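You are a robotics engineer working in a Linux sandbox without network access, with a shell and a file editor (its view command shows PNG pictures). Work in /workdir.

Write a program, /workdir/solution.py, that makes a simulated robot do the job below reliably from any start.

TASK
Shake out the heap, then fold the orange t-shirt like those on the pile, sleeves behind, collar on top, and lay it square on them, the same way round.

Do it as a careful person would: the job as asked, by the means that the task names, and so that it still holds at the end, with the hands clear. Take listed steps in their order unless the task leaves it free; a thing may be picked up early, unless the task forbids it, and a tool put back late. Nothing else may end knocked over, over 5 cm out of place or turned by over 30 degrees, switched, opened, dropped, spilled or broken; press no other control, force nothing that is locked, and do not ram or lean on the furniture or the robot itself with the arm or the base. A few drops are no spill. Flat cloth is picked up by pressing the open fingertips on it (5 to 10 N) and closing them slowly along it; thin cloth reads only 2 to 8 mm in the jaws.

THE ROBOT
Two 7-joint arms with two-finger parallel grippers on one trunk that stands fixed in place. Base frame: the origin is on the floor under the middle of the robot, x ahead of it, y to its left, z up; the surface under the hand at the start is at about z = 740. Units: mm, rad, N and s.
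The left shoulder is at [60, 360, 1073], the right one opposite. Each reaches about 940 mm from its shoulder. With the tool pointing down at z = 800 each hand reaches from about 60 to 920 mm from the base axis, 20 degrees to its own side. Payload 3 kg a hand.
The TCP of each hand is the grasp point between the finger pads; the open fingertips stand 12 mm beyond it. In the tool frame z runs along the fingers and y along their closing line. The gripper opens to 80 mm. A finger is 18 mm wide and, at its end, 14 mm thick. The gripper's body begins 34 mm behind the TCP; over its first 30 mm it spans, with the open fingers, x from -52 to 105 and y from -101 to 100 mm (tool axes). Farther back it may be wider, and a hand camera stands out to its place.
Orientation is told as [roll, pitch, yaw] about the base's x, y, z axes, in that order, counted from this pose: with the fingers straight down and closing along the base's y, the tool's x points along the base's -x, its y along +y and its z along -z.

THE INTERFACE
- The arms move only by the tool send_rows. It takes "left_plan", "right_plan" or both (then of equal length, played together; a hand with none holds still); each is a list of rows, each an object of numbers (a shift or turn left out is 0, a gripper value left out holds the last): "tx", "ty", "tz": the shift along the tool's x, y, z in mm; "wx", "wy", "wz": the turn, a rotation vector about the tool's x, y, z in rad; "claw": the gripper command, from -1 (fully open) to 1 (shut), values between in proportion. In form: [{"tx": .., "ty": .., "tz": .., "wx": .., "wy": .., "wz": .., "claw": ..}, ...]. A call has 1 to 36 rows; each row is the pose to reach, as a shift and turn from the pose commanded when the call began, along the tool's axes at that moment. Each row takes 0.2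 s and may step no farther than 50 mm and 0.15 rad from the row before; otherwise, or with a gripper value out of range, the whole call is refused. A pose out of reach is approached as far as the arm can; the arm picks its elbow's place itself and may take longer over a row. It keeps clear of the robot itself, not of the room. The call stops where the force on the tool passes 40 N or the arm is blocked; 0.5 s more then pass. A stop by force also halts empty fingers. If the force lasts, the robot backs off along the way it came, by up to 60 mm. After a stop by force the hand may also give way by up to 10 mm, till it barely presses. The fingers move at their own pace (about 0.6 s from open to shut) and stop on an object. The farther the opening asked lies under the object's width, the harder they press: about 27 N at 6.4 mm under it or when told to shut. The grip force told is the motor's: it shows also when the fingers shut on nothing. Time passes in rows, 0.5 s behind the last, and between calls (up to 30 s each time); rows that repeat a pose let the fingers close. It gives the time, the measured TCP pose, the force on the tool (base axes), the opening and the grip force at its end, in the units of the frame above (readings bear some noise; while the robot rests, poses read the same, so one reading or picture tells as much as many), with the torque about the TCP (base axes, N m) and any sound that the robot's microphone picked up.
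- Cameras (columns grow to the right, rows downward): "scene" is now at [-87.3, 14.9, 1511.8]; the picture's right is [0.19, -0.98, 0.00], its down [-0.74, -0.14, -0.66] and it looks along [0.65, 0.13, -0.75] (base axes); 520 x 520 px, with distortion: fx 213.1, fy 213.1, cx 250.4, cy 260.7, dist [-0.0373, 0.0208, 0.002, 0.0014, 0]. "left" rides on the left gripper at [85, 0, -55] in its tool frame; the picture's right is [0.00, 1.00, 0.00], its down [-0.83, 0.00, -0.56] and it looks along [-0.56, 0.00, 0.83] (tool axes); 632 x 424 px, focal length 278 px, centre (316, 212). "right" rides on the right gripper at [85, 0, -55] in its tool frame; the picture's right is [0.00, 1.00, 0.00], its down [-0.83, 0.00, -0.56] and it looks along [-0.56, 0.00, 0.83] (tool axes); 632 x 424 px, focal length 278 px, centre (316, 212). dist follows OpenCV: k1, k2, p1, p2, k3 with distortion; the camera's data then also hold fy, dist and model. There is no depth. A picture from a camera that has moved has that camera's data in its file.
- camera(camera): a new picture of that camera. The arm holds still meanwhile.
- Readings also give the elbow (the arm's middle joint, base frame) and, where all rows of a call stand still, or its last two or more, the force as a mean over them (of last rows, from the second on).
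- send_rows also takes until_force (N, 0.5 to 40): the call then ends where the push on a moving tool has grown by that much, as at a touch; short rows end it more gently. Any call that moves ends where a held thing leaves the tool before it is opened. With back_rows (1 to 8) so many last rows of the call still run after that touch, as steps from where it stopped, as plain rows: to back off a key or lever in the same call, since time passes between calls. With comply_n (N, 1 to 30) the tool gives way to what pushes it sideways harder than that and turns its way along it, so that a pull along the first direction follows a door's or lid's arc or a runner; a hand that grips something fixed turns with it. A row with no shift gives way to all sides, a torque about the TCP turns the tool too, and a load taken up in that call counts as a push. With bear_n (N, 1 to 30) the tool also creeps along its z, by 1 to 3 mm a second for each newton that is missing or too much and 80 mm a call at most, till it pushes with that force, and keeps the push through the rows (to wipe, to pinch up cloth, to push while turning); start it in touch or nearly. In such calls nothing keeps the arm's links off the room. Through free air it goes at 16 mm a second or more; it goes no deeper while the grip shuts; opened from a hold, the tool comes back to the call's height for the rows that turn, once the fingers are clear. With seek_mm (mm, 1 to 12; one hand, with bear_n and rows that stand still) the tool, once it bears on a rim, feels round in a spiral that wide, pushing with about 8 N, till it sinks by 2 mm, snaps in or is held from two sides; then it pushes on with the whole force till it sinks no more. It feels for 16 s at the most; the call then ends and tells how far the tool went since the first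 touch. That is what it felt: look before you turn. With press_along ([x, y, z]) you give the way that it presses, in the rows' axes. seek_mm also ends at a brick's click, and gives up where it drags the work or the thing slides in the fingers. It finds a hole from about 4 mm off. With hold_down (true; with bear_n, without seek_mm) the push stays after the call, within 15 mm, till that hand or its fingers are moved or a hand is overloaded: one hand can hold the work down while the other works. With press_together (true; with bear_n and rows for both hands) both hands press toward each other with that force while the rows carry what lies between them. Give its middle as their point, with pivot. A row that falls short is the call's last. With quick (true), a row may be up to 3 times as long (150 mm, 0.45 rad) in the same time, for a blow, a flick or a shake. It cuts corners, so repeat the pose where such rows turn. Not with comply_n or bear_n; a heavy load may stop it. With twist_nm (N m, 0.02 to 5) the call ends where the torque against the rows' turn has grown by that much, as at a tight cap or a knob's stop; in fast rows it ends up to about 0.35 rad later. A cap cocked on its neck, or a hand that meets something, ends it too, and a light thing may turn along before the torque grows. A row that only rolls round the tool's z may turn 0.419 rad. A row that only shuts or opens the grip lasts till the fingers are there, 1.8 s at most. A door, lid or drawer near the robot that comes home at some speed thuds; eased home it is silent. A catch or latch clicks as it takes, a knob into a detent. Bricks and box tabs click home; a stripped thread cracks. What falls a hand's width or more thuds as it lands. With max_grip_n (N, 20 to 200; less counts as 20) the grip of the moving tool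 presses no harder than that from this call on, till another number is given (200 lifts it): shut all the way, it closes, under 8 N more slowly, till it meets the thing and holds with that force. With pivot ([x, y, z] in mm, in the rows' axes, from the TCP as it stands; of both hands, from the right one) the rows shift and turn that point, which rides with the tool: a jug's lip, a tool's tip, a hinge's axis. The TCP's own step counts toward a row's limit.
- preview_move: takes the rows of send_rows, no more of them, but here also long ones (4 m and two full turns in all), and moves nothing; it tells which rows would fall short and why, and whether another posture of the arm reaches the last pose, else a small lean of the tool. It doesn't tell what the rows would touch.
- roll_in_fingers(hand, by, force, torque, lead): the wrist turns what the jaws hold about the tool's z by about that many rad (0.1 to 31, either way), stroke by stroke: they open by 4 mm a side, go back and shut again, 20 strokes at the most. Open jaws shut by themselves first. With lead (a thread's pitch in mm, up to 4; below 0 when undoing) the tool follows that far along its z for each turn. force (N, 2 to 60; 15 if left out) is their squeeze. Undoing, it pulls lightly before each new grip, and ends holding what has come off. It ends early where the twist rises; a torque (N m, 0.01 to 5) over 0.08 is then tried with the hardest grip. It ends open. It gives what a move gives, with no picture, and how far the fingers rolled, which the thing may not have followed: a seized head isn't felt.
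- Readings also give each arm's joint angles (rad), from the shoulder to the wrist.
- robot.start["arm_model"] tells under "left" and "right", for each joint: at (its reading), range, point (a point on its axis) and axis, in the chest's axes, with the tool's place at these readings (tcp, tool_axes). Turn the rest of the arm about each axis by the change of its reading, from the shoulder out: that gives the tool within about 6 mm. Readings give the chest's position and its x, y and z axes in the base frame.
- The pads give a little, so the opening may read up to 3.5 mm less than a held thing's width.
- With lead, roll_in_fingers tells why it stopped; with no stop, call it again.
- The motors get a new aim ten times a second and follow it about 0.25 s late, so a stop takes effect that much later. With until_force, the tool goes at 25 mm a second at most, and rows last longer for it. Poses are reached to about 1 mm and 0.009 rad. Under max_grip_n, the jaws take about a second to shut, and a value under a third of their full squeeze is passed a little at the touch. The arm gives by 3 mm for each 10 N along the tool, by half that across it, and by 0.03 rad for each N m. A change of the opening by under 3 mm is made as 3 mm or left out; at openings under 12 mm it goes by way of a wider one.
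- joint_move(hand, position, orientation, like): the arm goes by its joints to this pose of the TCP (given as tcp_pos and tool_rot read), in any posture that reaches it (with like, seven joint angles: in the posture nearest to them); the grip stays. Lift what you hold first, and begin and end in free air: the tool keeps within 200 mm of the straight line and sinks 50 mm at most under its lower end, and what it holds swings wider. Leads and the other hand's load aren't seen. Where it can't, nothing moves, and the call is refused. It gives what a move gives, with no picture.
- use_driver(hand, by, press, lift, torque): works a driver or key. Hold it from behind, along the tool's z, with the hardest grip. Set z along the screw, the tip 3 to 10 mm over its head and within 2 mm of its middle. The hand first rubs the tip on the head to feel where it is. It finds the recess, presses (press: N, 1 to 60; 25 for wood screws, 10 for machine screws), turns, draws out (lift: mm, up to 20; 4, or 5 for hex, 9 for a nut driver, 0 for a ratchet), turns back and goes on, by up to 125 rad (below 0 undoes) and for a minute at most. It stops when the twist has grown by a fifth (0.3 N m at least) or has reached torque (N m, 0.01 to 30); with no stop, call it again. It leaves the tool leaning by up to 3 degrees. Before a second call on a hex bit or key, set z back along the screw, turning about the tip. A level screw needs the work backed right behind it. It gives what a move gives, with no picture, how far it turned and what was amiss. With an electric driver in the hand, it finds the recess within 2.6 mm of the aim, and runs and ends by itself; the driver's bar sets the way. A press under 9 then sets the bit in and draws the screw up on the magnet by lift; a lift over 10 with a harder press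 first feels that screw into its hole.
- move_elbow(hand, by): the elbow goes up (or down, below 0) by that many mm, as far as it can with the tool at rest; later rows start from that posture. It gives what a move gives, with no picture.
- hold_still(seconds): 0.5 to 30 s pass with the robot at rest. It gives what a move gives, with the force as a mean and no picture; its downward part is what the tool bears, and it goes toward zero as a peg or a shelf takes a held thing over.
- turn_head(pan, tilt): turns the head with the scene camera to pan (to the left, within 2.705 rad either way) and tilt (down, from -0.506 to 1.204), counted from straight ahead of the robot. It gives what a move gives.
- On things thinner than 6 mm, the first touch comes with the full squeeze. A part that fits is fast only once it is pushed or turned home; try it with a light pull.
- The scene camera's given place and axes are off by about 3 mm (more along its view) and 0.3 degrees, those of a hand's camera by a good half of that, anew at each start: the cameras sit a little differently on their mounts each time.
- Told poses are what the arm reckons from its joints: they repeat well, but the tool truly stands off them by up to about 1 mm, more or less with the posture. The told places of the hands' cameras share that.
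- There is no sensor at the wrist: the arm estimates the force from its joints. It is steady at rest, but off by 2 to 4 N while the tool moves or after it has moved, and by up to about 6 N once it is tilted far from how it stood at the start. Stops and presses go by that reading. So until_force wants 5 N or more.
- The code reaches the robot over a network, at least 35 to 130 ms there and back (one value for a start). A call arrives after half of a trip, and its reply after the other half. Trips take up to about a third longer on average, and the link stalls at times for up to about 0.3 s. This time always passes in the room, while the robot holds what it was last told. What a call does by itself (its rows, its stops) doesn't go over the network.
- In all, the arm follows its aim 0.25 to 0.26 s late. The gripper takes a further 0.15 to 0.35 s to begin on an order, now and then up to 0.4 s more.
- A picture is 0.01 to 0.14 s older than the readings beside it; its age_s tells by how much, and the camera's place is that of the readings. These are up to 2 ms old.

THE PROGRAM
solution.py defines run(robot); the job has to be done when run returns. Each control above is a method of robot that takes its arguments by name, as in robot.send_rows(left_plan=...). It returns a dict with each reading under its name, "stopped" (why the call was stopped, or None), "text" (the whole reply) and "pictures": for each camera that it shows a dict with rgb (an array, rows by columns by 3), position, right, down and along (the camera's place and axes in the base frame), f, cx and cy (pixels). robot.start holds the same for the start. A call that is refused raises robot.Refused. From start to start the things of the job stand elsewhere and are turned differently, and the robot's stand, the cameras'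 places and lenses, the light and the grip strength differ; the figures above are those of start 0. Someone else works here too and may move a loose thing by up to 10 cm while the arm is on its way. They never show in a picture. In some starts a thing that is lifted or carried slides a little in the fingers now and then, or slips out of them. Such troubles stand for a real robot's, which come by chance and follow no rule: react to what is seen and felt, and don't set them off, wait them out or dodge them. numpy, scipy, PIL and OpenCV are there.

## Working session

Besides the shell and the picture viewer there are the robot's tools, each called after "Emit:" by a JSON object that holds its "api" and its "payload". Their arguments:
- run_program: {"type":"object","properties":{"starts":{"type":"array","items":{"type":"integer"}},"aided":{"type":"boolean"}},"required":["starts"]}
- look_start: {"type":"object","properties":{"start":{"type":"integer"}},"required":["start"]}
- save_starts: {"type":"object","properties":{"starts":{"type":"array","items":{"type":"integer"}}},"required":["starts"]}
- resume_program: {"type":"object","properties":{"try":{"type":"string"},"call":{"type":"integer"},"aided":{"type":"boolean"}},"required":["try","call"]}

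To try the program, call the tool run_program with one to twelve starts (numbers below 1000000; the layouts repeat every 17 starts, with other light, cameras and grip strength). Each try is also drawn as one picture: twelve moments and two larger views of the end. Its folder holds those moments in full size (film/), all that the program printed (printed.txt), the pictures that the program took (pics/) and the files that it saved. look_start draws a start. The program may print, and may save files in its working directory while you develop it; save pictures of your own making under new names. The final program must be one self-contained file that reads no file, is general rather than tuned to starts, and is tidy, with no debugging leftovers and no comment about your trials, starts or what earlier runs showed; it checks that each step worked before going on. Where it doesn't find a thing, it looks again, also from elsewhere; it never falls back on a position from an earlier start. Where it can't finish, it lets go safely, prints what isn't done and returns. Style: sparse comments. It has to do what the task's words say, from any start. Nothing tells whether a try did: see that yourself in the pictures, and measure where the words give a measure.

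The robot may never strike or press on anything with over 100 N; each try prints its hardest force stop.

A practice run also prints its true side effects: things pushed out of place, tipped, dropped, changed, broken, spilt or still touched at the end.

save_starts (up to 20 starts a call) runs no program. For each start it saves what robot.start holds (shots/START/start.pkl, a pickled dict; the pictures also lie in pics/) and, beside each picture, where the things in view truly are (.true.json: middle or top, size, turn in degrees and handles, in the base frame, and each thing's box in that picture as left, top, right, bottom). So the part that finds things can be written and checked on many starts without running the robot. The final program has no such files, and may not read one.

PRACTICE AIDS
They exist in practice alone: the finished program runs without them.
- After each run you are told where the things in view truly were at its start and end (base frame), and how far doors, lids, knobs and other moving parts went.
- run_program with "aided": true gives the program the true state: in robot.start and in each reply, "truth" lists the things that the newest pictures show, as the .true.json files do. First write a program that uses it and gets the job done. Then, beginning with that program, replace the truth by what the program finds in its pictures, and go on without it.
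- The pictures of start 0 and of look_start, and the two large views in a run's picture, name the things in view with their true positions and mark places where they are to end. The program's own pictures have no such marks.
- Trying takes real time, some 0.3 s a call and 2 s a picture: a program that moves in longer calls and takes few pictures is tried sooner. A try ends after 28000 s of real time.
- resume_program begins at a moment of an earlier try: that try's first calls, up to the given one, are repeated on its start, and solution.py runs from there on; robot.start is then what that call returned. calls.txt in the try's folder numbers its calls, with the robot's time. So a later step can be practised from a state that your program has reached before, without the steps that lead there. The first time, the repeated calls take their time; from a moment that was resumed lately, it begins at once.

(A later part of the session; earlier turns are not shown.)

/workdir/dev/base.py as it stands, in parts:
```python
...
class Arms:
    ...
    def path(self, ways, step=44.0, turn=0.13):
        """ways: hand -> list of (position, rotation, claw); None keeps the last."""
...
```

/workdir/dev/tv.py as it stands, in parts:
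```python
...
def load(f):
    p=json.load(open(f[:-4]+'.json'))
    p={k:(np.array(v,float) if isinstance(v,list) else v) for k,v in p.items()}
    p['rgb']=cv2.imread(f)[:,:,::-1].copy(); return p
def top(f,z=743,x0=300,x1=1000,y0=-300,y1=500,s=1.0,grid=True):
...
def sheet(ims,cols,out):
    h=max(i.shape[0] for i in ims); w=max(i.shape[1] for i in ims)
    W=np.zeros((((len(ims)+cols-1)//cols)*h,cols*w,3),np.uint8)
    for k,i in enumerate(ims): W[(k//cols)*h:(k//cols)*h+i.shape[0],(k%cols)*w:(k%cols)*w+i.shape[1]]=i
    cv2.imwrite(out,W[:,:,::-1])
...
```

View /workdir/v/s.png

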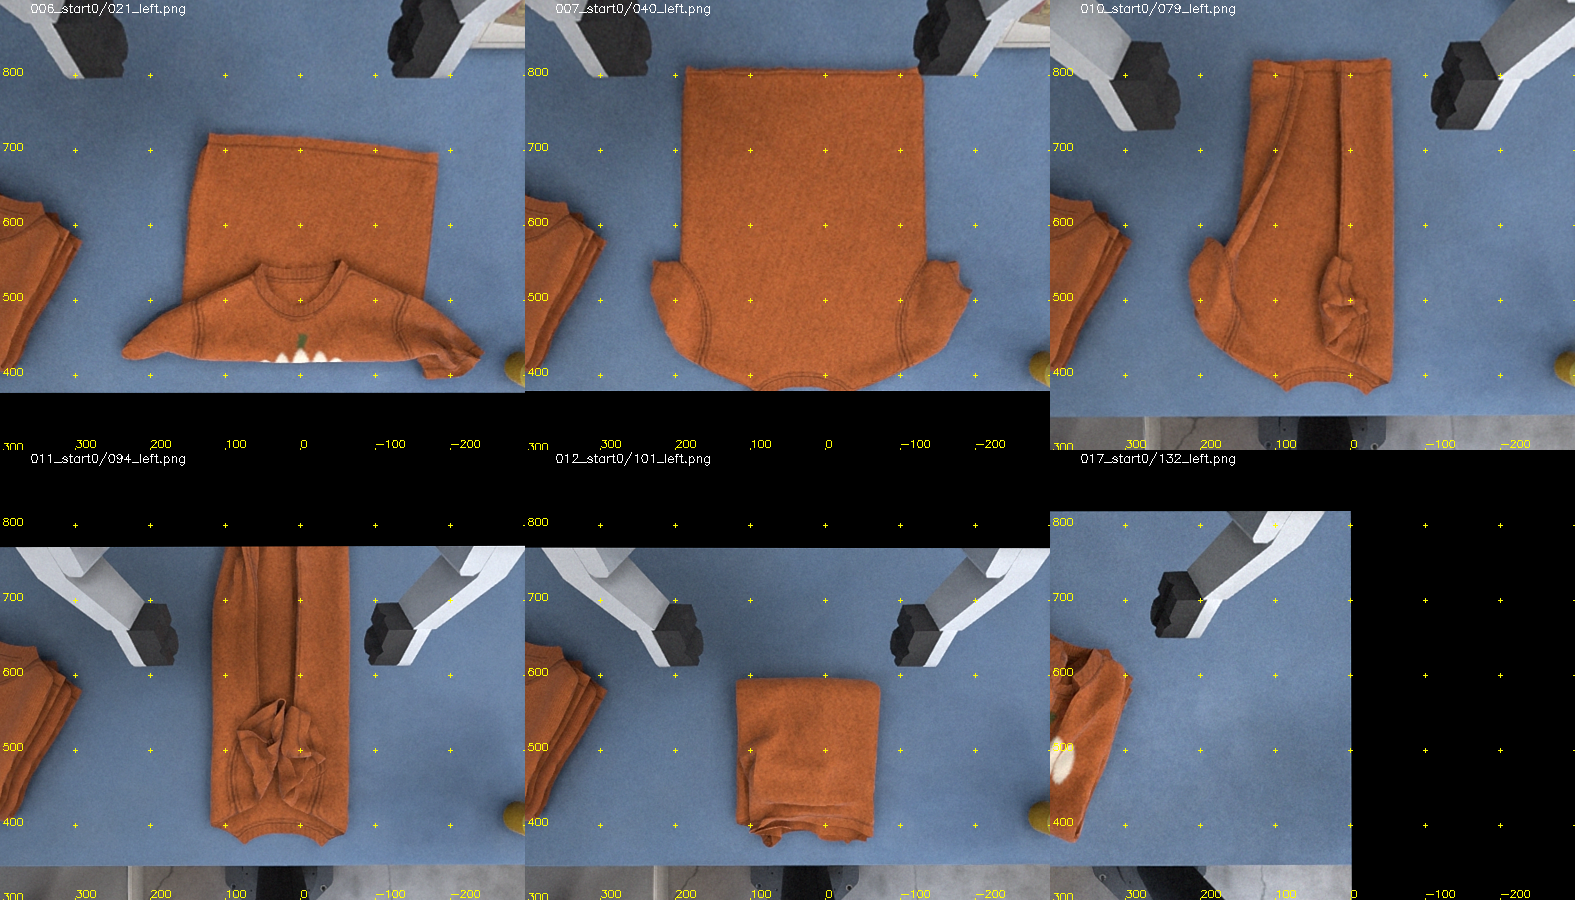

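```bash
cd /workdir; grep -h truth runs/00[4-7]*/printed.txt runs/01[0-2]*/printed.txt runs/017*/printed.txt runs/020*/printed.txt | cut -c1-260; python3 - <<'E'
import json
t=json.load(open('shots/0/pics/000_scene.true.json'))
t=t['things'] if isinstance(t,dict) else t
for x in t:
    if 'shirt' in x['name'] or 'pile' in x['name']: print(x)
E
cat runs/007_start0/printed.txt | cut -c1-250
```

```text
   truth left [[456.0, 155.0, 741.0], [528.0, 145.0, 741.0], [558.0, 34.0, 741.0], [500.0, 228.0, 741.0]] neck [610.0, 98.0, 745.0] open 0.21 top 843.0
   truth right [[456.0, 155.0, 741.0], [528.0, 145.0, 741.0], [558.0, 34.0, 741.0], [500.0, 228.0, 741.0]] neck [610.0, 98.0, 745.0] open 0.21 top 843.0
   truth left [[456.0, 155.0, 741.0], [528.0, 145.0, 741.0], [568.0, 36.0, 745.0], [500.0, 226.0, 752.0]] neck [611.0, 98.0, 745.0] open 0.19 top 839.0
   truth right [[456.0, 155.0, 741.0], [528.0, 145.0, 741.0], [568.0, 36.0, 745.0], [500.0, 226.0, 752.0]] neck [611.0, 98.0, 745.0] open 0.19 top 839.0
   truth scene [[569.0, 245.0, 930.0], [564.0, -47.0, 962.0], [562.0, -67.0, 1236.0], [560.0, 292.0, 1244.0]] neck [608.0, 99.0, 1105.0] open 0.21 top 1256.0
   truth scene [[549.0, 242.0, 941.0], [542.0, -57.0, 969.0], [560.0, -96.0, 1241.0], [561.0, 323.0, 1248.0]] neck [572.0, 114.0, 1124.0] open 0.17 top 1261.0
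   truth left [[560.0, 241.0, 941.0], [541.0, -55.0, 969.0], [560.0, -96.0, 1241.0], [561.0, 323.0, 1248.0]] neck [573.0, 114.0, 1124.0] open 0.17 top 1261.0
   truth left [[485.0, 159.0, 741.0], [558.0, 157.0, 741.0], [599.0, 49.0, 741.0], [521.0, 236.0, 741.0]] neck [644.0, 119.0, 745.0] open 0.2 top 846.0
   truth right [[485.0, 159.0, 741.0], [558.0, 157.0, 741.0], [599.0, 49.0, 741.0], [521.0, 236.0, 741.0]] neck [644.0, 119.0, 745.0] open 0.2 top 846.0
   truth left [[485.0, 159.0, 741.0], [558.0, 157.0, 741.0], [608.0, 51.0, 745.0], [520.0, 234.0, 752.0]] neck [645.0, 119.0, 745.0] open 0.19 top 842.0
   truth right [[485.0, 159.0, 741.0], [558.0, 157.0, 741.0], [608.0, 51.0, 745.0], [520.0, 234.0, 752.0]] neck [645.0, 119.0, 745.0] open 0.19 top 842.0
   truth scene [[568.0, 247.0, 932.0], [553.0, -50.0, 962.0], [561.0, -68.0, 1235.0], [565.0, 291.0, 1244.0]] neck [602.0, 99.0, 1105.0] open 0.2 top 1257.0
   truth scene [[552.0, 242.0, 942.0], [544.0, -57.0, 971.0], [560.0, -98.0, 1241.0], [560.0, 321.0, 1247.0]] neck [565.0, 113.0, 1124.0] open 0.17 top 1261.0
   truth left [[559.0, 241.0, 943.0], [550.0, -58.0, 972.0], [560.0, -98.0, 1241.0], [560.0, 321.0, 1247.0]] neck [560.0, 113.0, 1123.0] open 0.18 top 1261.0
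   truth left [[436.0, 67.0, 741.0], [507.0, 82.0, 741.0], [572.0, -13.0, 741.0], [452.0, 151.0, 741.0]] neck [600.0, 65.0, 745.0] open 0.2 top 844.0
   truth right [[436.0, 67.0, 741.0], [507.0, 82.0, 741.0], [572.0, -13.0, 741.0], [452.0, 151.0, 741.0]] neck [600.0, 65.0, 745.0] open 0.2 top 844.0
   truth left [[436.0, 67.0, 741.0], [507.0, 82.0, 741.0], [581.0, -14.0, 741.0], [448.0, 141.0, 741.0]] neck [602.0, 70.0, 745.0] open 0.2 top 843.0
   truth right [[436.0, 67.0, 741.0], [507.0, 82.0, 741.0], [581.0, -14.0, 741.0], [448.0, 141.0, 741.0]] neck [602.0, 70.0, 745.0] open 0.2 top 843.0
   truth scene [[565.0, 242.0, 918.0], [543.0, -53.0, 961.0], [561.0, -73.0, 1233.0], [561.0, 286.0, 1226.0]] neck [620.0, 99.0, 1120.0] open 0.22 top 1258.0
   truth scene [[538.0, 236.0, 931.0], [543.0, -60.0, 965.0], [560.0, -102.0, 1237.0], [559.0, 315.0, 1230.0]] neck [585.0, 122.0, 1131.0] open 0.21 top 1262.0
   truth left [[546.0, 236.0, 930.0], [536.0, -59.0, 966.0], [559.0, -102.0, 1237.0], [559.0, 316.0, 1230.0]] neck [580.0, 123.0, 1131.0] open 0.2 top 1262.0
   truth scene [[639.0, 138.0, 951.0], [636.0, -157.0, 976.0], [620.0, -212.0, 1240.0], [621.0, 236.0, 1247.0]] neck [628.0, 16.0, 1137.0] open 0.15 top 1259.0
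   truth scene [[659.0, 139.0, 950.0], [638.0, -154.0, 972.0], [619.0, -207.0, 1241.0], [620.0, 234.0, 1248.0]] neck [639.0, 18.0, 1135.0] open 0.17 top 1260.0
   truth scene [[801.0, 137.0, 824.0], [792.0, -162.0, 855.0], [799.0, -207.0, 1125.0], [809.0, 233.0, 1125.0]] neck [811.0, 15.0, 1014.0] open 0.15 top 1144.0
   truth left [[787.0, 135.0, 741.0], [796.0, -131.0, 750.0], [809.0, -192.0, 743.0], [783.0, 242.0, 752.0]] neck [829.0, 34.0, 757.0] open 0.28 top 803.0
   truth scene [[787.0, 135.0, 741.0], [796.0, -131.0, 750.0], [809.0, -192.0, 743.0], [783.0, 242.0, 752.0]] neck [829.0, 34.0, 757.0] open 0.28 top 803.0
   truth left [[720.0, 116.0, 750.0], [696.0, -184.0, 746.0], [437.0, -228.0, 745.0], [430.0, 213.0, 751.0]] neck [545.0, -2.0, 746.0] open 0.68 top 768.0
   truth scene [[720.0, 116.0, 750.0], [696.0, -184.0, 746.0], [437.0, -228.0, 745.0], [430.0, 213.0, 751.0]] neck [545.0, -2.0, 746.0] open 0.68 top 768.0
   truth left [[724.0, 118.0, 744.0], [691.0, -181.0, 746.0], [441.0, -229.0, 746.0], [444.0, 212.0, 751.0]] neck [554.0, -4.0, 746.0] open 0.67 top 767.0
   truth right [[724.0, 118.0, 744.0], [691.0, -181.0, 746.0], [441.0, -229.0, 746.0], [444.0, 212.0, 751.0]] neck [554.0, -4.0, 746.0] open 0.67 top 767.0
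   truth scene [[463.0, 173.0, 1249.0], [451.0, -130.0, 1248.0], [478.0, -159.0, 912.0], [490.0, 195.0, 939.0]] neck [464.0, 28.0, 838.0] open 0.13 top 1257.0
   truth left [[463.0, 173.0, 1249.0], [451.0, -130.0, 1248.0], [471.0, -159.0, 911.0], [481.0, 198.0, 938.0]] neck [463.0, 27.0, 838.0] open 0.13 top 1257.0
   truth scene [[461.0, 174.0, 1252.0], [451.0, -129.0, 1252.0], [464.0, -155.0, 913.0], [482.0, 191.0, 930.0]] neck [446.0, 31.0, 837.0] open 0.14 top 1260.0
   truth left [[808.0, 175.0, 747.0], [808.0, -130.0, 747.0], [500.0, -153.0, 744.0], [522.0, 190.0, 747.0]] neck [385.0, 29.0, 742.0] open 0.95 top 770.0
   truth right [[808.0, 167.0, 744.0], [805.0, -134.0, 747.0], [501.0, -162.0, 741.0], [523.0, 190.0, 747.0]] neck [389.0, 16.0, 742.0] open 0.95 top 769.0
   truth left [[808.0, 167.0, 744.0], [805.0, -134.0, 747.0], [501.0, -162.0, 741.0], [523.0, 190.0, 747.0]] neck [389.0, 16.0, 742.0] open 0.95 top 769.0
   truth left [[808.0, 167.0, 744.0], [808.0, 2.0, 758.0], [493.0, 5.0, 754.0], [523.0, 190.0, 747.0]] neck [388.0, 18.0, 742.0] open 0.73 top 773.0
   truth left [[814.0, 175.0, 743.0], [811.0, 14.0, 758.0], [496.0, 15.0, 754.0], [522.0, 201.0, 747.0]] neck [392.0, 30.0, 742.0] open 0.72 top 773.0
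   truth right [[814.0, 175.0, 743.0], [811.0, 14.0, 758.0], [496.0, 15.0, 754.0], [522.0, 201.0, 747.0]] neck [392.0, 30.0, 742.0] open 0.72 top 773.0
   truth left [[808.0, 71.0, 751.0], [812.0, 13.0, 758.0], [497.0, -2.0, 753.0], [540.0, 178.0, 747.0]] neck [392.0, 30.0, 742.0] open 0.62 top 773.0
   truth left [[811.0, 160.0, 745.0], [809.0, 5.0, 758.0], [494.0, 8.0, 754.0], [523.0, 189.0, 749.0]] neck [389.0, 22.0, 742.0] open 0.68 top 773.0
   truth right [[811.0, 160.0, 745.0], [809.0, 5.0, 758.0], [494.0, 8.0, 754.0], [523.0, 189.0, 749.0]] neck [389.0, 22.0, 742.0] open 0.68 top 773.0
   truth left [[804.0, 71.0, 768.0], [808.0, 4.0, 758.0], [495.0, -11.0, 754.0], [520.0, 64.0, 752.0]] neck [389.0, 22.0, 742.0] open 0.5 top 776.0
   truth left [[804.0, 71.0, 768.0], [808.0, 4.0, 758.0], [495.0, -11.0, 754.0], [520.0, 64.0, 752.0]] neck [389.0, 22.0, 742.0] open 0.5 top 776.0
   truth right [[804.0, 71.0, 768.0], [808.0, 4.0, 758.0], [495.0, -11.0, 754.0], [520.0, 64.0, 752.0]] neck [389.0, 22.0, 742.0] open 0.5 top 776.0
   truth left [[804.0, 71.0, 768.0], [808.0, 4.0, 758.0], [495.0, -11.0, 754.0], [520.0, 64.0, 752.0]] neck [389.0, 22.0, 742.0] open 0.5 top 776.0
   truth left [[785.0, 75.0, 764.0], [805.0, 0.0, 761.0], [498.0, -12.0, 754.0], [523.0, 63.0, 752.0]] neck [392.0, 21.0, 742.0] open 0.49 top 775.0
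   truth right [[785.0, 75.0, 764.0], [805.0, 0.0, 761.0], [498.0, -12.0, 754.0], [523.0, 63.0, 752.0]] neck [392.0, 21.0, 742.0] open 0.49 top 775.0
   truth left [[381.0, 81.0, 752.0], [388.0, -1.0, 742.0], [493.0, -13.0, 751.0], [519.0, 66.0, 751.0]] neck [393.0, 21.0, 742.0] open 0.26 top 787.0
   truth right [[384.0, 85.0, 748.0], [390.0, 3.0, 743.0], [493.0, -13.0, 751.0], [520.0, 66.0, 751.0]] neck [394.0, 22.0, 742.0] open 0.24 top 785.0
   truth right [[378.0, 84.0, 748.0], [384.0, 2.0, 743.0], [489.0, -10.0, 754.0], [513.0, 66.0, 763.0]] neck [389.0, 22.0, 742.0] open 0.22 top 824.0
   truth right [[480.0, 67.0, 819.0], [454.0, 3.0, 829.0], [475.0, -6.0, 916.0], [480.0, 58.0, 949.0]] neck [453.0, 22.0, 826.0] open 0.09 top 1027.0
   truth scene [[460.0, 66.0, 818.0], [432.0, 3.0, 831.0], [467.0, -5.0, 915.0], [475.0, 57.0, 947.0]] neck [436.0, 22.0, 829.0] open 0.1 top 1027.0
   truth right [[666.0, 407.0, 815.0], [620.0, 361.0, 829.0], [646.0, 338.0, 911.0], [681.0, 390.0, 946.0]] neck [631.0, 377.0, 828.0] open 0.1 top 1026.0
   truth right [[646.0, 419.0, 783.0], [599.0, 369.0, 783.0], [588.0, 356.0, 831.0], [614.0, 424.0, 859.0]] neck [622.0, 384.0, 783.0] open 0.13 top 940.0
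   truth right [[647.0, 418.0, 783.0], [596.0, 367.0, 786.0], [559.0, 364.0, 806.0], [568.0, 444.0, 810.0]] neck [619.0, 383.0, 783.0] open 0.19 top 868.0
   truth right [[635.0, 426.0, 787.0], [589.0, 372.0, 790.0], [539.0, 373.0, 794.0], [542.0, 459.0, 807.0]] neck [607.0, 396.0, 784.0] open 0.2 top 835.0
   truth right [[642.0, 426.0, 790.0], [591.0, 370.0, 788.0], [539.0, 372.0, 794.0], [545.0, 460.0, 807.0]] neck [607.0, 396.0, 783.0] open 0.24 top 831.0
   truth left [[642.0, 426.0, 790.0], [591.0, 370.0, 788.0], [539.0, 372.0, 794.0], [545.0, 460.0, 807.0]] neck [607.0, 396.0, 783.0] open 0.24 top 831.0
   truth right [[648.0, 435.0, 788.0], [591.0, 358.0, 786.0], [534.0, 367.0, 793.0], [545.0, 460.0, 806.0]] neck [617.0, 379.0, 783.0] open 0.26 top 824.0
   truth right [[648.0, 436.0, 787.0], [591.0, 358.0, 785.0], [534.0, 367.0, 793.0], [546.0, 461.0, 806.0]] neck [617.0, 379.0, 783.0] open 0.26 top 821.0
   truth right [[649.0, 437.0, 787.0], [591.0, 358.0, 786.0], [534.0, 367.0, 793.0], [545.0, 461.0, 806.0]] neck [617.0, 379.0, 783.0] open 0.26 top 818.0
   truth right [[649.0, 437.0, 787.0], [591.0, 358.0, 785.0], [534.0, 367.0, 793.0], [546.0, 461.0, 806.0]] neck [617.0, 379.0, 783.0] open 0.26 top 819.0
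   truth right [[649.0, 437.0, 787.0], [591.0, 357.0, 786.0], [534.0, 367.0, 793.0], [545.0, 461.0, 805.0]] neck [617.0, 377.0, 783.0] open 0.26 top 819.0
   truth right [[649.0, 439.0, 787.0], [591.0, 357.0, 786.0], [534.0, 367.0, 793.0], [545.0, 461.0, 805.0]] neck [617.0, 377.0, 783.0] open 0.26 top 818.0
   truth left [[649.0, 439.0, 787.0], [591.0, 357.0, 786.0], [534.0, 367.0, 793.0], [545.0, 461.0, 805.0]] neck [617.0, 377.0, 783.0] open 0.26 top 818.0
{'name': 'orange t-shirt', 'centre': [534.0, 140.0, 772.0], 'corners': [[620.0, 74.0, 742.0], [489.0, 254.0, 743.0], [449.0, 214.0, 744.0], [552.0, 14.0, 748.0]], 'top_z': 851.0, 'own_corners': [[456.0, 155.0, 741.0], [528.0, 145.0, 741.0], [558.0, 33.0, 741.0], [499.0, 228.0, 741.0]], 'lies_open': 0.21, 'neck': [610.0, 98.0, 745.0], 'box': [223, 245, 276, 283]}
{'name': 'folded orange t-shirt', 'centre': [546.0, 414.0, 771.0], 'size': [189.0, 229.0, 21.0], 'yaw': -113.0, 'tilt': 0, 'foot_top_z': [761.0, 782.0], 'box': [165, 236, 220, 276]}
{'name': 'folded orange t-shirt', 'centre': [541.0, 412.0, 750.0], 'size': [189.0, 229.0, 21.0], 'yaw': -116.0, 'tilt': 0, 'foot_top_z': [738.0, 762.0], 'box': [167, 252, 220, 280]}
[bear] real 67 clock 35.5 l: [711.7, 102.5, 754.3] w35.5 g0.1 F[-1.8, -2.0, 6.4] r: [689.8, -169.6, 754.1] w35.1 g1.1 F[-2.1, -0.1, 8.6]
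[shut] real 89 clock 39.5 l: [711.9, 101.9, 754.1] w2.9 g27.1 F[-3.1, -1.7, 7.1] r: [689.8, -169.1, 754.2] w2.7 g23.0 F[0.2, -0.5, 6.1]
   truth left [[724.0, 118.0, 744.0], [691.0, -181.0, 746.0], [441.0, -229.0, 746.0], [444.0, 212.0, 751.0]] neck [554.0, -4.0, 746.0] open 0.67 top 767.0
   truth right [[724.0, 118.0, 744.0], [691.0, -181.0, 746.0], [441.0, -229.0, 746.0], [444.0, 212.0, 751.0]] neck [554.0, -4.0, 746.0] open 0.67 top 767.0
[lift] real 116 clock 44.4 l: [451.6, 155.9, 1256.8] w2.9 g27.2 F[-0.8, -3.5, -0.6] r: [450.4, -117.9, 1256.0] w2.7 g23.6 F[1.1, 1.7, -0.6]
   truth scene [[463.0, 173.0, 1249.0], [451.0, -130.0, 1248.0], [478.0, -159.0, 912.0], [490.0, 195.0, 939.0]] neck [464.0, 28.0, 838.0] open 0.13 top 1257.0
   truth left [[463.0, 173.0, 1249.0], [451.0, -130.0, 1248.0], [471.0, -159.0, 911.0], [481.0, 198.0, 938.0]] neck [463.0, 27.0, 838.0] open 0.13 top 1257.0
[shake] real 133 clock 47.7 l: [449.6, 157.8, 1259.2] w2.7 g26.5 F[0.2, -0.2, -0.2] r: [449.7, -117.2, 1259.5] w2.7 g23.1 F[0.2, 2.1, -1.6]
   truth scene [[461.0, 174.0, 1252.0], [451.0, -129.0, 1252.0], [464.0, -155.0, 913.0], [482.0, 191.0, 930.0]] neck [446.0, 31.0, 837.0] open 0.14 top 1260.0
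[lay] real 158 clock 52.7 l: [791.0, 155.9, 765.0] w2.7 g26.6 F[0.9, -3.4, -0.5] r: [790.5, -116.2, 765.2] w2.7 g24.3 F[-1.1, 2.3, -1.7]
[open] real 163 clock 53.9 l: [790.5, 156.9, 765.7] w39.9 g0.0 F[1.2, -2.8, -0.3] r: [790.4, -116.0, 766.6] w39.9 g0.0 F[-0.7, 2.0, -0.9]
[up] real 168 clock 58.3 l: [639.7, 59.3, 1079.5] w79.8 g0.1 F[-1.6, -1.5, -1.6] r: [451.4, -398.8, 1101.2] w79.8 g0.0 F[0.0, 2.2, -2.7]
   truth left [[808.0, 175.0, 747.0], [808.0, -130.0, 747.0], [500.0, -153.0, 744.0], [522.0, 190.0, 747.0]] neck [385.0, 29.0, 742.0] open 0.95 top 770.0
```

```bash
cd /workdir; cat > dev/t1.py <<'E'
import sys; sys.path.insert(0,'dev')
from tv import *
import glob
PILE=[(546,414,-23),(546,477,-18),(716,283,0),(644,292,-21),(784,360,13),(581,595,19),(665,428,-1),(452,345,16),(733,329,14),(807,462,5),(712,342,15),(614,395,11),(615,331,-6),(561,269,18),(669,507,0),(804,327,-17),(649,344,-32)]
ims=[]
for k in (0,1,2,3,4,5,7,13):
    d=glob.glob(f'runs/02[34]_start{17+k}')[0]; x,y,h=PILE[k]
    f=d+'/pics/'+('002_left.png' if x<600 else '005_left.png')
    im=top(f,782,x-160,x+160,y-160,y+160,s=1.2,grid=False)
    c,s=np.cos(np.radians(h)),np.sin(np.radians(h))
    pts=np.array([(a*c-b*s,a*s+b*c) for a,b in ((114.5,94.5),(114.5,-94.5),(-114.5,-94.5),(-114.5,94.5))])
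    cv2.polylines(im,[np.round(np.c_[160-pts[:,1],160-pts[:,0]]*1.2).astype(np.int32)],True,(0,255,0),1)
    ims.append(im)
sheet(ims,4,'v/s.png')
E
python3 dev/t1.py
```

```text
(no output)
```

View /workdir/v/s.png

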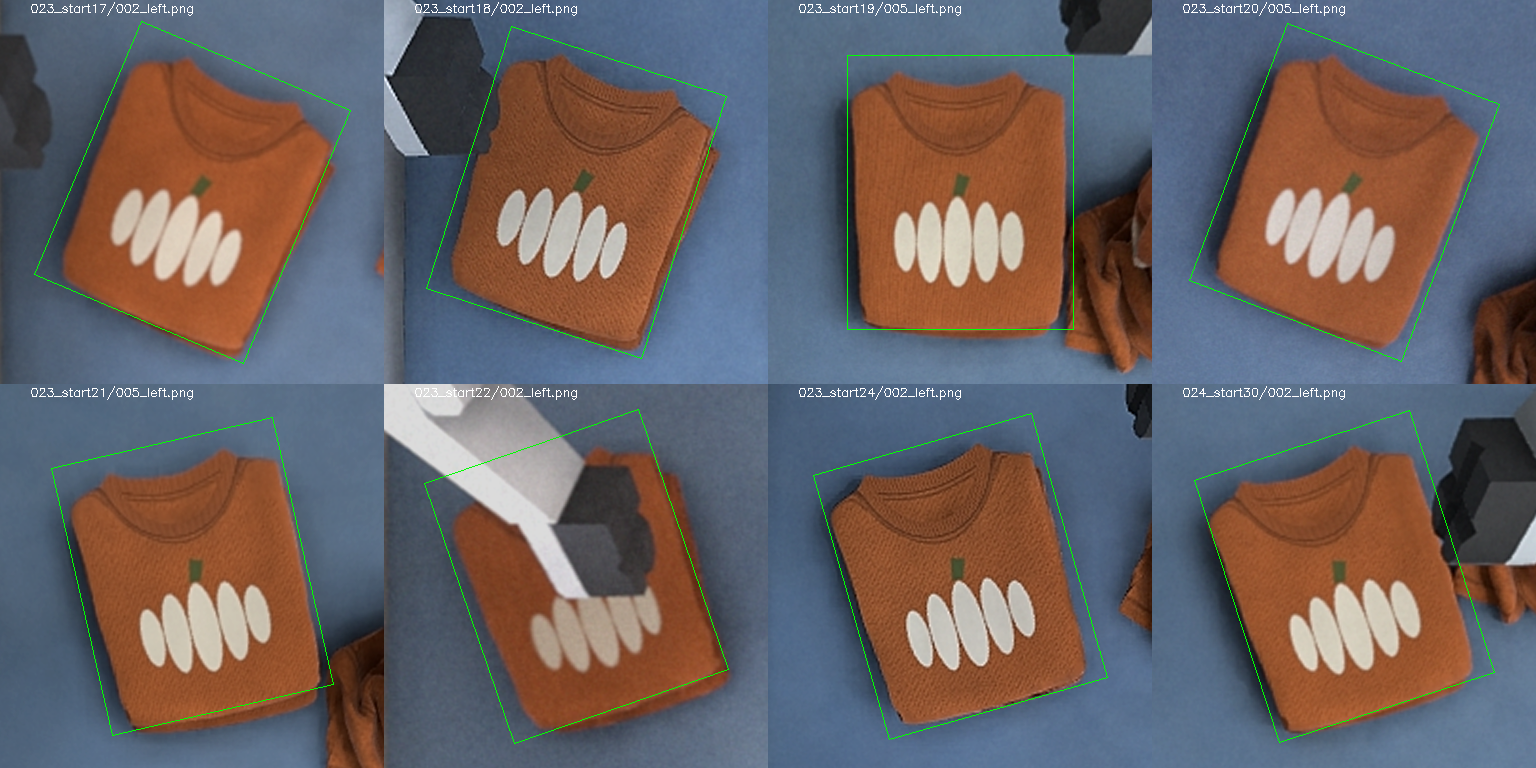

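```bash
cd /workdir; for r in 011 012 017 019 020 022; do echo "## $r"; grep -v truth runs/${r}*/printed.txt | sed -e 's/real [0-9]* //' -e 's/ g[0-9.]* / /g' | cut -c1-210; done | head -120; python3 - <<'E'
import pickle
s=pickle.load(open('shots/0/start.pkl','rb'))
print(s.keys()); print(s['arm_model']['left'])
E
```

```text
## 011
[pre] clock 88.9 l: [784.7, 154.9, 881.2] w79.8 F[1.6, -2.6, -0.7] r: [479.1, 178.3, 880.4] w25.4 F[2.5, 1.9, -2.3]
[bear] clock 91.8 l: [785.7, 169.8, 756.6] w30.2 F[-0.5, -1.9, 1.6] r: [481.1, 196.1, 756.3] w33.6 F[-0.1, 1.9, 7.7]
[shut] clock 93.6 l: [787.9, 155.8, 755.3] w3.6 F[-0.3, 0.9, 6.0] r: [481.4, 180.9, 756.5] w5.2 F[-0.7, 3.5, 7.1]
[fold] clock 96.0 l: [784.2, 91.9, 761.6] w3.1 F[2.5, -2.7, 2.7] r: [478.2, 70.1, 766.8] w5.2 F[1.7, 0.2, -2.0]
[open] clock 101.7 l: [784.2, 91.9, 761.8] w26.2 F[2.9, -2.7, 1.8] r: [478.4, 70.1, 765.7] w26.2 F[2.1, 0.2, -2.4]
[apart] clock 106.0 l: [519.5, 249.3, 950.6] w26.2 F[-2.2, -0.2, 1.2] r: [520.3, -250.0, 950.7] w26.2 F[0.7, 1.2, -1.6]
[bear] clock 117.8 l: [800.3, 99.8, 799.8] w31.5 F[0.2, -3.8, -1.1] r: [799.7, -47.2, 804.4] w32.3 F[-1.4, 2.7, 0.2]
[shut] clock 119.7 l: [785.9, 100.2, 784.1] w0.0 F[0.1, -2.4, -0.5] r: [784.5, -47.0, 789.8] w0.0 F[0.1, 0.8, -1.4]
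[fold] clock 125.3 l: [411.6, 101.7, 773.0] w0.0 F[-1.4, -3.1, 0.1] r: [411.7, -43.6, 771.9] w0.0 F[0.7, 1.4, -0.3]
[open] clock 126.5 l: [411.6, 101.8, 773.0] w26.0 F[-1.5, -3.1, 0.0] r: [411.7, -43.5, 771.9] w26.0 F[0.6, 1.5, -0.3]
stopped: stopped in row 10 (left hand): the arm was blocked (forearm on something outside); the commanded pose is now the measured one
[apart] clock 131.1 l: [468.9, 196.9, 916.3] w26.0 F[-0.1, -0.9, -0.7] r: [421.1, -264.3, 948.5] w26.0 F[0.6, 0.6, 0.0]
## 012
[start] clock 109.8 l: [610.4, 59.5, 1080.1] w80.0 Fz-1.8 E[294, 283, 1288] r: [450.2, -380.0, 1050.5] w26.2 Fz-0.1 E[11, -556, 1330]
[elbows] clock 112.3 l: [610.6, 59.4, 1079.9] w80.0 Fz-2.6 E[294, 283, 1287] r: [450.3, -380.3, 1050.2] w26.2 Fz-1.0 E[-6, -430, 1385]
[pre] clock 116.5 l: [748.1, 149.7, 899.2] w80.0 Fz-0.2 E[334, 376, 1249] r: [719.9, -99.7, 899.1] w26.2 Fz-1.9 E[274, -189, 1252]
[bear] clock 121.0 l: [800.4, 82.3, 757.4] w31.7 Fz5.1 E[382, 309, 1096] r: [802.1, -40.8, 757.4] w31.7 Fz5.6 E[351, -212, 1053]
[shut] clock 123.3 l: [786.3, 81.3, 757.5] w5.0 Fz6.4 E[381, 317, 1117] r: [788.3, -40.4, 757.4] w4.2 Fz7.3 E[338, -189, 1077]
[fold] clock 128.4 l: [417.9, 93.1, 773.5] w4.8 Fz0.2 E[271, 331, 1321] r: [418.2, -43.0, 772.6] w4.2 Fz-1.6 E[115, -129, 1297]
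[open] clock 134.0 l: [417.9, 93.1, 773.6] w25.8 Fz0.0 E[271, 331, 1321] r: [418.1, -43.0, 772.6] w26.2 Fz-2.3 E[115, -129, 1297]
[up] clock 135.4 l: [379.8, 93.8, 853.1] w25.8 Fz-1.6 E[185, 361, 1375] r: [380.0, -42.3, 853.0] w26.2 Fz-2.3 E[93, -220, 1366]
[apart] clock 138.9 l: [520.6, 149.7, 949.2] w25.8 Fz-1.3 E[162, 349, 1383] r: [448.1, -381.0, 999.2] w26.2 Fz-0.3 E[16, -485, 1371]
[elbows] clock 141.1 l: [520.3, 149.9, 949.2] w25.8 Fz-1.2 E[162, 349, 1383] r: [448.1, -380.6, 999.0] w26.2 Fz-1.8 E[15, -437, 1387]
## 017
[start] clock 143.2 l: [560.6, 39.0, 980.0] w80.0 Fz-3.9 E[327, 343, 1260] r: [448.1, -381.4, 999.0] w26.2 Fz-1.6 E[15, -437, 1387]
   jm want [-0.23 -0.19 -0.    2.72  1.17  1.01 -2.41] 0.0 got [-0.229, -0.187, -0.003, 2.721, 1.171, 1.012, -2.405] None
[jm] clock 148.3 l: [560.3, 39.3, 980.1] w80.0 Fz-3.3 E[327, 344, 1260] r: [450.2, -330.1, 950.3] w26.2 Fz-2.6 E[82, -365, 1399]
   jm want [ 0.57  0.41  0.    1.97  0.    0.76 -1.  ] 0.0 got [0.567, 0.412, 0.007, 1.97, -0.003, 0.761, -0.997] None
[jm] clock 151.5 l: [575.5, 26.7, 900.5] w80.0 Fz-0.8 E[230, 251, 1329] r: [450.3, -330.0, 950.3] w26.2 Fz-3.1 E[82, -365, 1399]
[bear] clock 154.2 l: [575.3, 26.7, 759.3] w40.1 Fz10.1 E[287, 219, 1261] r: [450.1, -330.1, 950.4] w26.2 Fz-2.9 E[82, -365, 1399]
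[shut] clock 156.0 l: [558.3, 26.1, 759.7] w6.3 Fz9.8 E[279, 218, 1269] r: [450.2, -330.0, 950.4] w26.2 Fz-3.0 E[82, -365, 1399]
[up] clock 159.4 l: [470.9, 26.6, 1020.4] w6.3 Fz-1.4 E[124, 308, 1389] r: [450.2, -330.0, 950.3] w26.2 Fz-2.9 E[82, -365, 1399]
[over] clock 162.9 l: [662.3, 363.5, 1020.7] w6.3 Fz-1.0 E[207, 349, 1365] r: [450.1, -330.0, 950.4] w26.2 Fz-3.2 E[82, -365, 1399]
   jm want [ 0.75  0.05  0.    2.45  1.74  0.39 -2.16] 0.0 got [0.503, 0.045, 0.251, 2.445, 1.74, 0.379, -2.161] None
[jm] clock 165.3 l: [662.2, 363.5, 1020.6] w6.3 Fz0.0 E[207, 349, 1365] r: [449.8, 0.2, 950.9] w26.2 Fz-1.8 E[132, -297, 1385]
[laid] clock 170.8 l: [468.2, 446.7, 807.7] w6.3 Fz0.2 E[209, 372, 1363] r: [449.8, -0.1, 951.0] w26.2 Fz-1.5 E[132, -297, 1385]
[open] clock 172.2 l: [467.4, 446.6, 808.0] w36.3 Fz-1.8 E[209, 372, 1363] r: [449.8, -0.0, 951.0] w26.2 Fz-1.4 E[132, -297, 1385]
[end] clock 178.3 l: [590.6, 400.8, 1000.1] w79.8 Fz-0.5 E[260, 365, 1331] r: [450.6, -0.2, 950.4] w26.2 Fz-2.0 E[133, -297, 1385]
## 019
[start] clock 178.4 l: [591.3, 400.7, 1000.8] w79.8 Fz-0.6 E[260, 365, 1331] r: [450.4, -0.1, 950.8] w26.2 Fz-2.2 E[133, -297, 1385]
[down] clock 180.7 l: [591.8, 382.7, 806.7] w20.4 Fz0.2 E[267, 363, 1326] r: [450.0, 0.0, 951.0] w26.2 Fz-2.3 E[133, -297, 1385]
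[spread] clock 188.3 l: [592.1, 383.3, 806.0] w79.0 Fz1.5 E[267, 363, 1326] r: [450.2, 0.1, 950.8] w26.2 Fz-2.0 E[133, -297, 1385]
[down] clock 193.9 l: [592.4, 383.7, 806.7] w43.5 Fz1.9 E[267, 365, 1325] r: [449.9, 0.1, 951.0] w26.2 Fz-2.5 E[133, -297, 1385]
[spread] clock 195.9 l: [592.7, 383.8, 806.8] w79.6 Fz2.7 E[267, 365, 1326] r: [450.1, 0.1, 950.9] w26.2 Fz-2.5 E[133, -297, 1385]
## 020
[start] clock 199.3 l: [589.8, 399.9, 999.8] w79.8 Fz1.8 E[259, 363, 1332] r: [450.1, 0.1, 950.9] w26.2 Fz-1.7 E[133, -297, 1385]
[down] clock 201.6 l: [439.9, 420.0, 808.8] w79.8 Fz0.5 E[191, 373, 1372] r: [450.0, 0.0, 951.0] w26.2 Fz-1.5 E[133, -297, 1385]
[press] clock 203.8 l: [440.9, 420.4, 799.9] w79.8 Fz15.6 E[201, 375, 1367] r: [449.9, 0.0, 951.0] w26.2 Fz-1.3 E[133, -297, 1385]
[down] clock 206.7 l: [467.5, 485.6, 808.8] w79.8 Fz-0.6 E[211, 388, 1361] r: [449.9, 0.2, 951.1] w26.2 Fz-2.2 E[133, -297, 1385]
[press] clock 208.9 l: [468.6, 486.2, 798.5] w79.8 Fz15.1 E[221, 389, 1356] r: [449.9, -0.1, 951.0] w26.2 Fz-2.6 E[133, -297, 1385]
[stroke] clock 214.9 l: [449.4, 417.1, 879.6] w79.8 Fz-1.3 E[119, 373, 1394] r: [450.2, 0.1, 950.9] w26.2 Fz-2.4 E[133, -297, 1385]
[stroke] clock 219.5 l: [477.3, 481.1, 880.3] w79.8 Fz-0.4 E[149, 384, 1386] r: [450.3, 0.2, 950.8] w26.2 Fz-1.7 E[133, -297, 1385]
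## 022
[home] clock 2.6 l: [519.8, 300.5, 999.7] w80.0 Fz2.0 E[92, 352, 1398] r: [519.1, -300.4, 1000.0] w80.0 Fz0.3 E[92, -358, 1398]
[elbows] clock 4.4 l: [520.0, 300.3, 1000.1] w80.0 Fz-0.1 E[92, 352, 1398] r: [519.9, -300.5, 1000.5] w80.0 Fz-0.3 E[93, -358, 1398]
[pre] clock 6.8 l: [535.0, 99.8, 900.0] w80.0 Fz-1.6 E[191, 306, 1367] r: [837.9, -143.5, 899.7] w80.0 Fz1.0 E[337, -272, 1222]
865 right -0.35 left hand would fall short: row 1, 3, 4 (row 1: the arm would meet the other arm; short by 14.0 mm and 0.0 rad; another posture of the arm reaches the last pose)
865 right 0 left hand would fall short: row 1 (row 1: the arm would meet the other arm; short by 106.0 mm and 0.14 rad; another posture of the arm reaches the last pose)
865 right -0.2 left hand would fall short: row 1 (row 1: the arm would meet the other arm; short by 84.0 mm and 0.035 rad; another posture of the arm reaches the last pose)
['left hand out of reach, approached as far as the arm can: row 6 (row 6: the arm would meet the other arm; short by 9.0 mm and 0.0 rad)']
[over] clock 8.8 l: [533.0, -135.7, 879.4] w80.0 Fz0.2 E[246, 204, 1292] r: [838.2, -143.7, 878.6] w80.0 Fz-1.3 E[342, -271, 1212]
[folded] clock 10.1 l: [535.2, -5.5, 874.8] w80.0 Fz0.0 E[226, 259, 1336] r: [839.0, -49.6, 874.2] w80.0 Fz-1.3 E[344, -231, 1170]
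[home] clock 15.4 l: [520.2, 300.5, 1000.2] w80.0 Fz-0.4 E[94, 357, 1398] r: [519.2, -299.5, 999.4] w80.0 Fz0.0 E[92, -360, 1398]
[elbows] clock 17.2 l: [520.0, 300.0, 1000.1] w80.0 Fz0.5 E[93, 357, 1398] r: [519.6, -299.7, 999.2] w80.0 Fz0.9 E[93, -360, 1398]
[pre] clock 19.7 l: [838.7, 144.4, 900.6] w80.0 Fz1.5 E[337, 274, 1223] r: [534.6, -100.0, 899.7] w80.0 Fz-0.3 E[186, -298, 1368]
865 left -0.35 every row is in reach
865 left 0 left hand would fall short: row 2 (row 2: the arm would meet the other arm; short by 48.0 mm and 0.0 rad; another posture of the arm reaches the last pose)
right hand would fall short: row 1, 2 (row 1: the arm would meet the other arm; short by 46.0 mm and 0.052 rad; another posture of the arm reaches the last pose)
865 left -0.2 every row is in reach
[over] clock 22.5 l: [838.1, 143.8, 875.2] w80.0 Fz-2.2 E[356, 318, 1205] r: [535.6, 184.6, 875.5] w80.0 Fz0.2 E[240, -167, 1266]
[folded] clock 25.0 l: [838.7, 49.3, 875.2] w80.0 Fz0.6 E[359, 267, 1167] r: [534.4, 6.7, 874.2] w80.0 Fz-0.6 E[217, -246, 1336]
[home] clock 31.7 l: [520.0, 299.6, 1001.3] w80.0 Fz-0.3 E[90, 334, 1397] r: [519.6, -300.4, 1000.1] w80.0 Fz0.5 E[93, -364, 1398]
[elbows] clock 33.5 l: [520.1, 299.5, 1001.0] w80.0 Fz-0.3 E[90, 334, 1397] r: [519.6, -300.5, 1000.1] w80.0 Fz0.5 E[93, -364, 1398]
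[pre] clock 36.5 l: [470.6, 140.5, 899.8] w80.0 Fz1.9 E[145, 330, 1387] r: [772.6, -104.9, 901.1] w80.0 Fz-0.3 E[318, -255, 1244]
800 right -0.35 every row is in reach
800 right 0 left hand would fall short: row 1 (row 1: the arm would meet the other arm; short by 68.0 mm and 0.07 rad; another posture of the arm reaches the last pose)
800 right -0.2 every row is in reach
[over] clock 39.5 l: [470.1, -145.4, 875.4] w80.0 Fz-0.8 E[283, 249, 1284] r: [772.7, -102.1, 873.6] w80.0 Fz1.0 E[324, -251, 1231]
[folded] clock 41.2 l: [470.3, 35.2, 874.3] w80.0 Fz-0.8 E[221, 325, 1355] r: [773.6, -9.3, 875.6] w80.0 Fz-0.4 E[330, -215, 1187]
[home] clock 46.3 l: [520.1, 301.1, 999.7] w80.0 Fz1.1 E[92, 344, 1398] r: [518.6, -299.6, 999.7] w80.0 Fz0.0 E[92, -365, 1398]
[elbows] clock 48.1 l: [519.8, 301.1, 999.8] w80.0 Fz1.7 E[91, 344, 1398] r: [518.7, -299.4, 999.6] w80.0 Fz0.3 E[92, -364, 1398]
[pre] clock 50.8 l: [773.1, 183.3, 900.4] w80.0 Fz-0.5 E[324, 325, 1262] r: [470.2, -60.7, 899.8] w80.0 Fz-0.2 E[160, -296, 1377]
800 left -0.35 every row is in reach
800 left 0 every row is in reach
800 left -0.2 every row is in reach
[over] clock 53.1 l: [773.3, 183.2, 875.5] w80.0 Fz-0.9 E[331, 324, 1251] r: [469.4, 225.0, 875.2] w80.0 Fz-0.1 E[221, -153, 1268]
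[folded] clock 55.6 l: [772.7, 90.2, 874.6] w80.0 Fz-2.2 E[338, 282, 1225] r: [472.1, 45.7, 873.8] w80.0 Fz0.5 E[196, -238, 1344]
[home] clock 61.3 l: [520.2, 299.9, 1000.1] w80.0 Fz0.3 E[91, 346, 1398] r: [519.2, -300.8, 999.7] w80.0 Fz0.1 E[93, -373, 1398]
[elbows] clock 63.1 l: [519.9, 300.1, 1000.3] w80.0 Fz1.0 E[91, 346, 1398] r: [519.0, -300.8, 999.6] w80.0 Fz0.1 E[93, -373, 1398]
[pre] clock 65.8 l: [370.6, 199.9, 900.3] w80.0 Fz0.8 E[-1, 281, 1384] r: [673.8, -44.0, 898.6] w80.0 Fz0.3 E[273, -225, 1280]
700 right -0.35 every row is in reach
700 right 0 every row is in reach
700 right -0.2 every row is in reach
[over] clock 68.0 l: [370.0, -85.4, 873.5] w80.0 Fz-0.1 E[7, 145, 1313] r: [673.4, -44.7, 875.4] w80.0 Fz0.1 E[279, -222, 1272]
[folded] clock 70.5 l: [369.7, 93.9, 874.7] w80.0 Fz-2.6 E[27, 227, 1369] r: [672.4, 51.3, 874.6] w80.0 Fz0.2 E[288, -185, 1229]
[home] clock 76.9 l: [519.6, 301.1, 1001.0] w80.0 Fz-0.5 E[81, 234, 1374] r: [520.4, -299.8, 1000.2] w80.0 Fz-0.7 E[95, -372, 1397]
[elbows] clock 79.9 l: [519.1, 301.1, 1000.8] w80.0 Fz-0.1 E[90, 350, 1398] r: [520.4, -299.8, 1000.3] w80.0 Fz-0.2 E[95, -372, 1397]
[pre] clock 82.9 l: [673.2, 243.3, 900.6] w80.0 Fz-1.3 E[267, 335, 1324] r: [370.1, -0.2, 900.9] w80.0 Fz-0.2 E[126, -290, 1385]
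700 left -0.35 every row is in reach
700 left 0 every row is in reach
700 left -0.2 every row is in reach
[over] clock 85.4 l: [673.1, 243.7, 875.1] w80.0 Fz-1.2 E[279, 334, 1314] r: [370.1, 285.2, 874.2] w80.0 Fz0.5 E[193, -128, 1260]
[folded] clock 87.8 l: [673.1, 149.4, 873.7] w80.0 Fz0.0 E[288, 302, 1299] r: [369.4, 104.9, 874.5] w80.0 Fz0.5 E[167, -223, 1350]
[home] clock 93.4 l: [519.2, 300.4, 1000.1] w80.0 Fz-0.1 E[92, 352, 1398] r: [519.4, -300.9, 1000.0] w80.0 Fz-0.5 E[95, -382, 1397]
[elbows] clock 95.2 l: [519.7, 299.9, 1000.0] w80.0 Fz-0.4 E[92, 352, 1398] r: [519.4, -300.7, 1000.0] w80.0 Fz-0.6 E[95, -382, 1397]
half 865 0 90 left hand would fall short: row 2, 3 (row 2: the arm is stretched; short by 13.0 mm and 0.0 rad; another posture of the arm reaches the last pose)
right hand would fall short: row 2, 3 (row 2: the arm is stretched; short by 13.0 mm and 0.0 rad; another posture of the arm reaches the last pose)
half 865 0 60 every row is in reach
half 865 0 70 every row is in reach
half 865 -50 90 left hand would fall short: row 2, 3 (row 2: the arm is stretched; short by 31.0 mm and 0.0 rad; another posture of the arm reaches the last pose)
right hand would fall short: row 3 (row 3: the arm is stretched; short by 32.0 mm and 0.0 rad; another posture of the arm reaches the last pose)
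half 865 -50 60 every row is in reach
half 865 -50 70 left hand would fall short: row 3 (row 3: the arm is stretched; short by 42.0 mm and 0.0 rad; another posture of the arm reaches the last pose)
dict_keys(['stopped', 'text', 'clock', 'left_tcp_pos', 'left_tool_rot', 'left_ft_force', 'left_ft_torque', 'left_width', 'left_grip_force', 'left_joint angles', 'left_elbow', 'right_tcp_pos', 'right_tool_rot', 'right_ft_force', 'right_ft_torque', 'right_width', 'right_grip_force', 'right_joint angles', 'right_elbow', 'chest position', 'chest axes', 'head pan, tilt', 'pictures', 'arm_model'])
{'at': [0.09233, 0.04241, -0.00559, 2.02511, -0.00175, 1.07582, 0.08901], 'range': [[-2.86234, 2.86234], [-1.72788, 1.72788], [-2.86234, 2.86234], [0.10472, 3.03687], [-2.86234, 2.86234], [-0.57596, 3.12414], [-3.64774, 2.07694]], 'point': [[60.0, 360.0, 0.0], [60.0, 360.0, 0.0], [73.3, 358.8, 315.7], [155.4, 351.6, 312.2], [530.9, 319.0, 201.8], [530.9, 319.0, 201.8], [618.4, 311.6, 94.6]], 'axis': [[0.0, 0.0, -1.0], [0.0921, 0.9957, 0.0], [-0.0422, 0.0039, -0.9991], [0.0866, 0.9962, 0.0002], [-0.8759, 0.076, 0.4765], [0.0874, 0.9962, 0.0018], [0.0015, -0.002, 1.0]], 'slides': [False, False, False, False, False, False, False], 'tcp': [618.3, 311.8, -5.4], 'tool_axes': [[-1.0, -0.0015, 0.0015], [-0.0015, 1.0, 0.002], [-0.0015, 0.002, -1.0]]}
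```

View /workdir/runs/023_start19/pics/009_left.png

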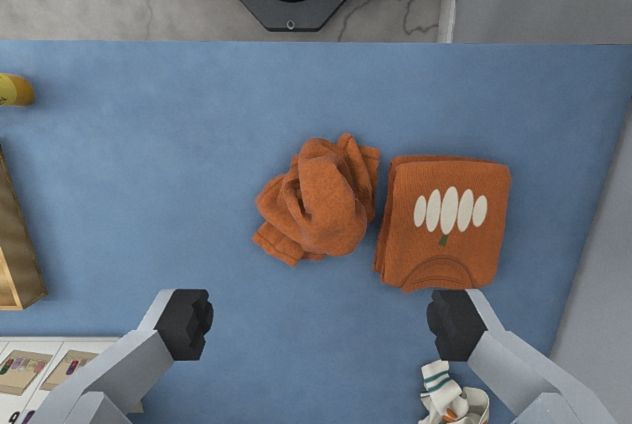

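```bash
cd /workdir; python3 - <<'E'
import json,glob
for k in range(17,34,3):
    f=glob.glob(f'runs/02[34]_start{k}/pics/009_left.json')[0]; p=json.load(open(f)); print({k:v for k,v in p.items() if k not in('right','down')})
E
python3 dev/tv.py v/s.png 3 1.4 390,710,255,575,800 runs/017_start0/pics/*_left.png $(ls runs/019_start0/pics/*_left.png | tail -1) $(ls runs/020_start0/pics/*_left.png | tail -1); ls runs/017_start0/pics/*_left.png
```

```text
{'position': [554.1, 82.1, 1176.9], 'along': [0.2943, -0.0016, -0.9557], 'f': 277.5, 'cx': 316.0, 'cy': 212.0, 'age_s': 0.022}
{'position': [555.6, 79.7, 1176.2], 'along': [0.2895, 0.0031, -0.9571], 'f': 277.5, 'cx': 316.0, 'cy': 212.0, 'age_s': 0.043}
{'position': [554.6, 78.5, 1178.6], 'along': [0.2951, 0.0002, -0.9554], 'f': 277.5, 'cx': 316.0, 'cy': 212.0, 'age_s': 0.023}
{'position': [557.2, 80.3, 1178.0], 'along': [0.288, 0.0046, -0.9577], 'f': 277.5, 'cx': 316.0, 'cy': 212.0, 'age_s': 0.047}
{'position': [554.7, 79.1, 1178.2], 'along': [0.2951, -0.0003, -0.9554], 'f': 277.5, 'cx': 316.0, 'cy': 212.0, 'age_s': 0.027}
{'position': [555.3, 79.9, 1177.1], 'along': [0.2904, -0.0007, -0.9569], 'f': 277.5, 'cx': 316.0, 'cy': 212.0, 'age_s': 0.018}
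runs/017_start0/pics/104_left.png
runs/017_start0/pics/132_left.png
```

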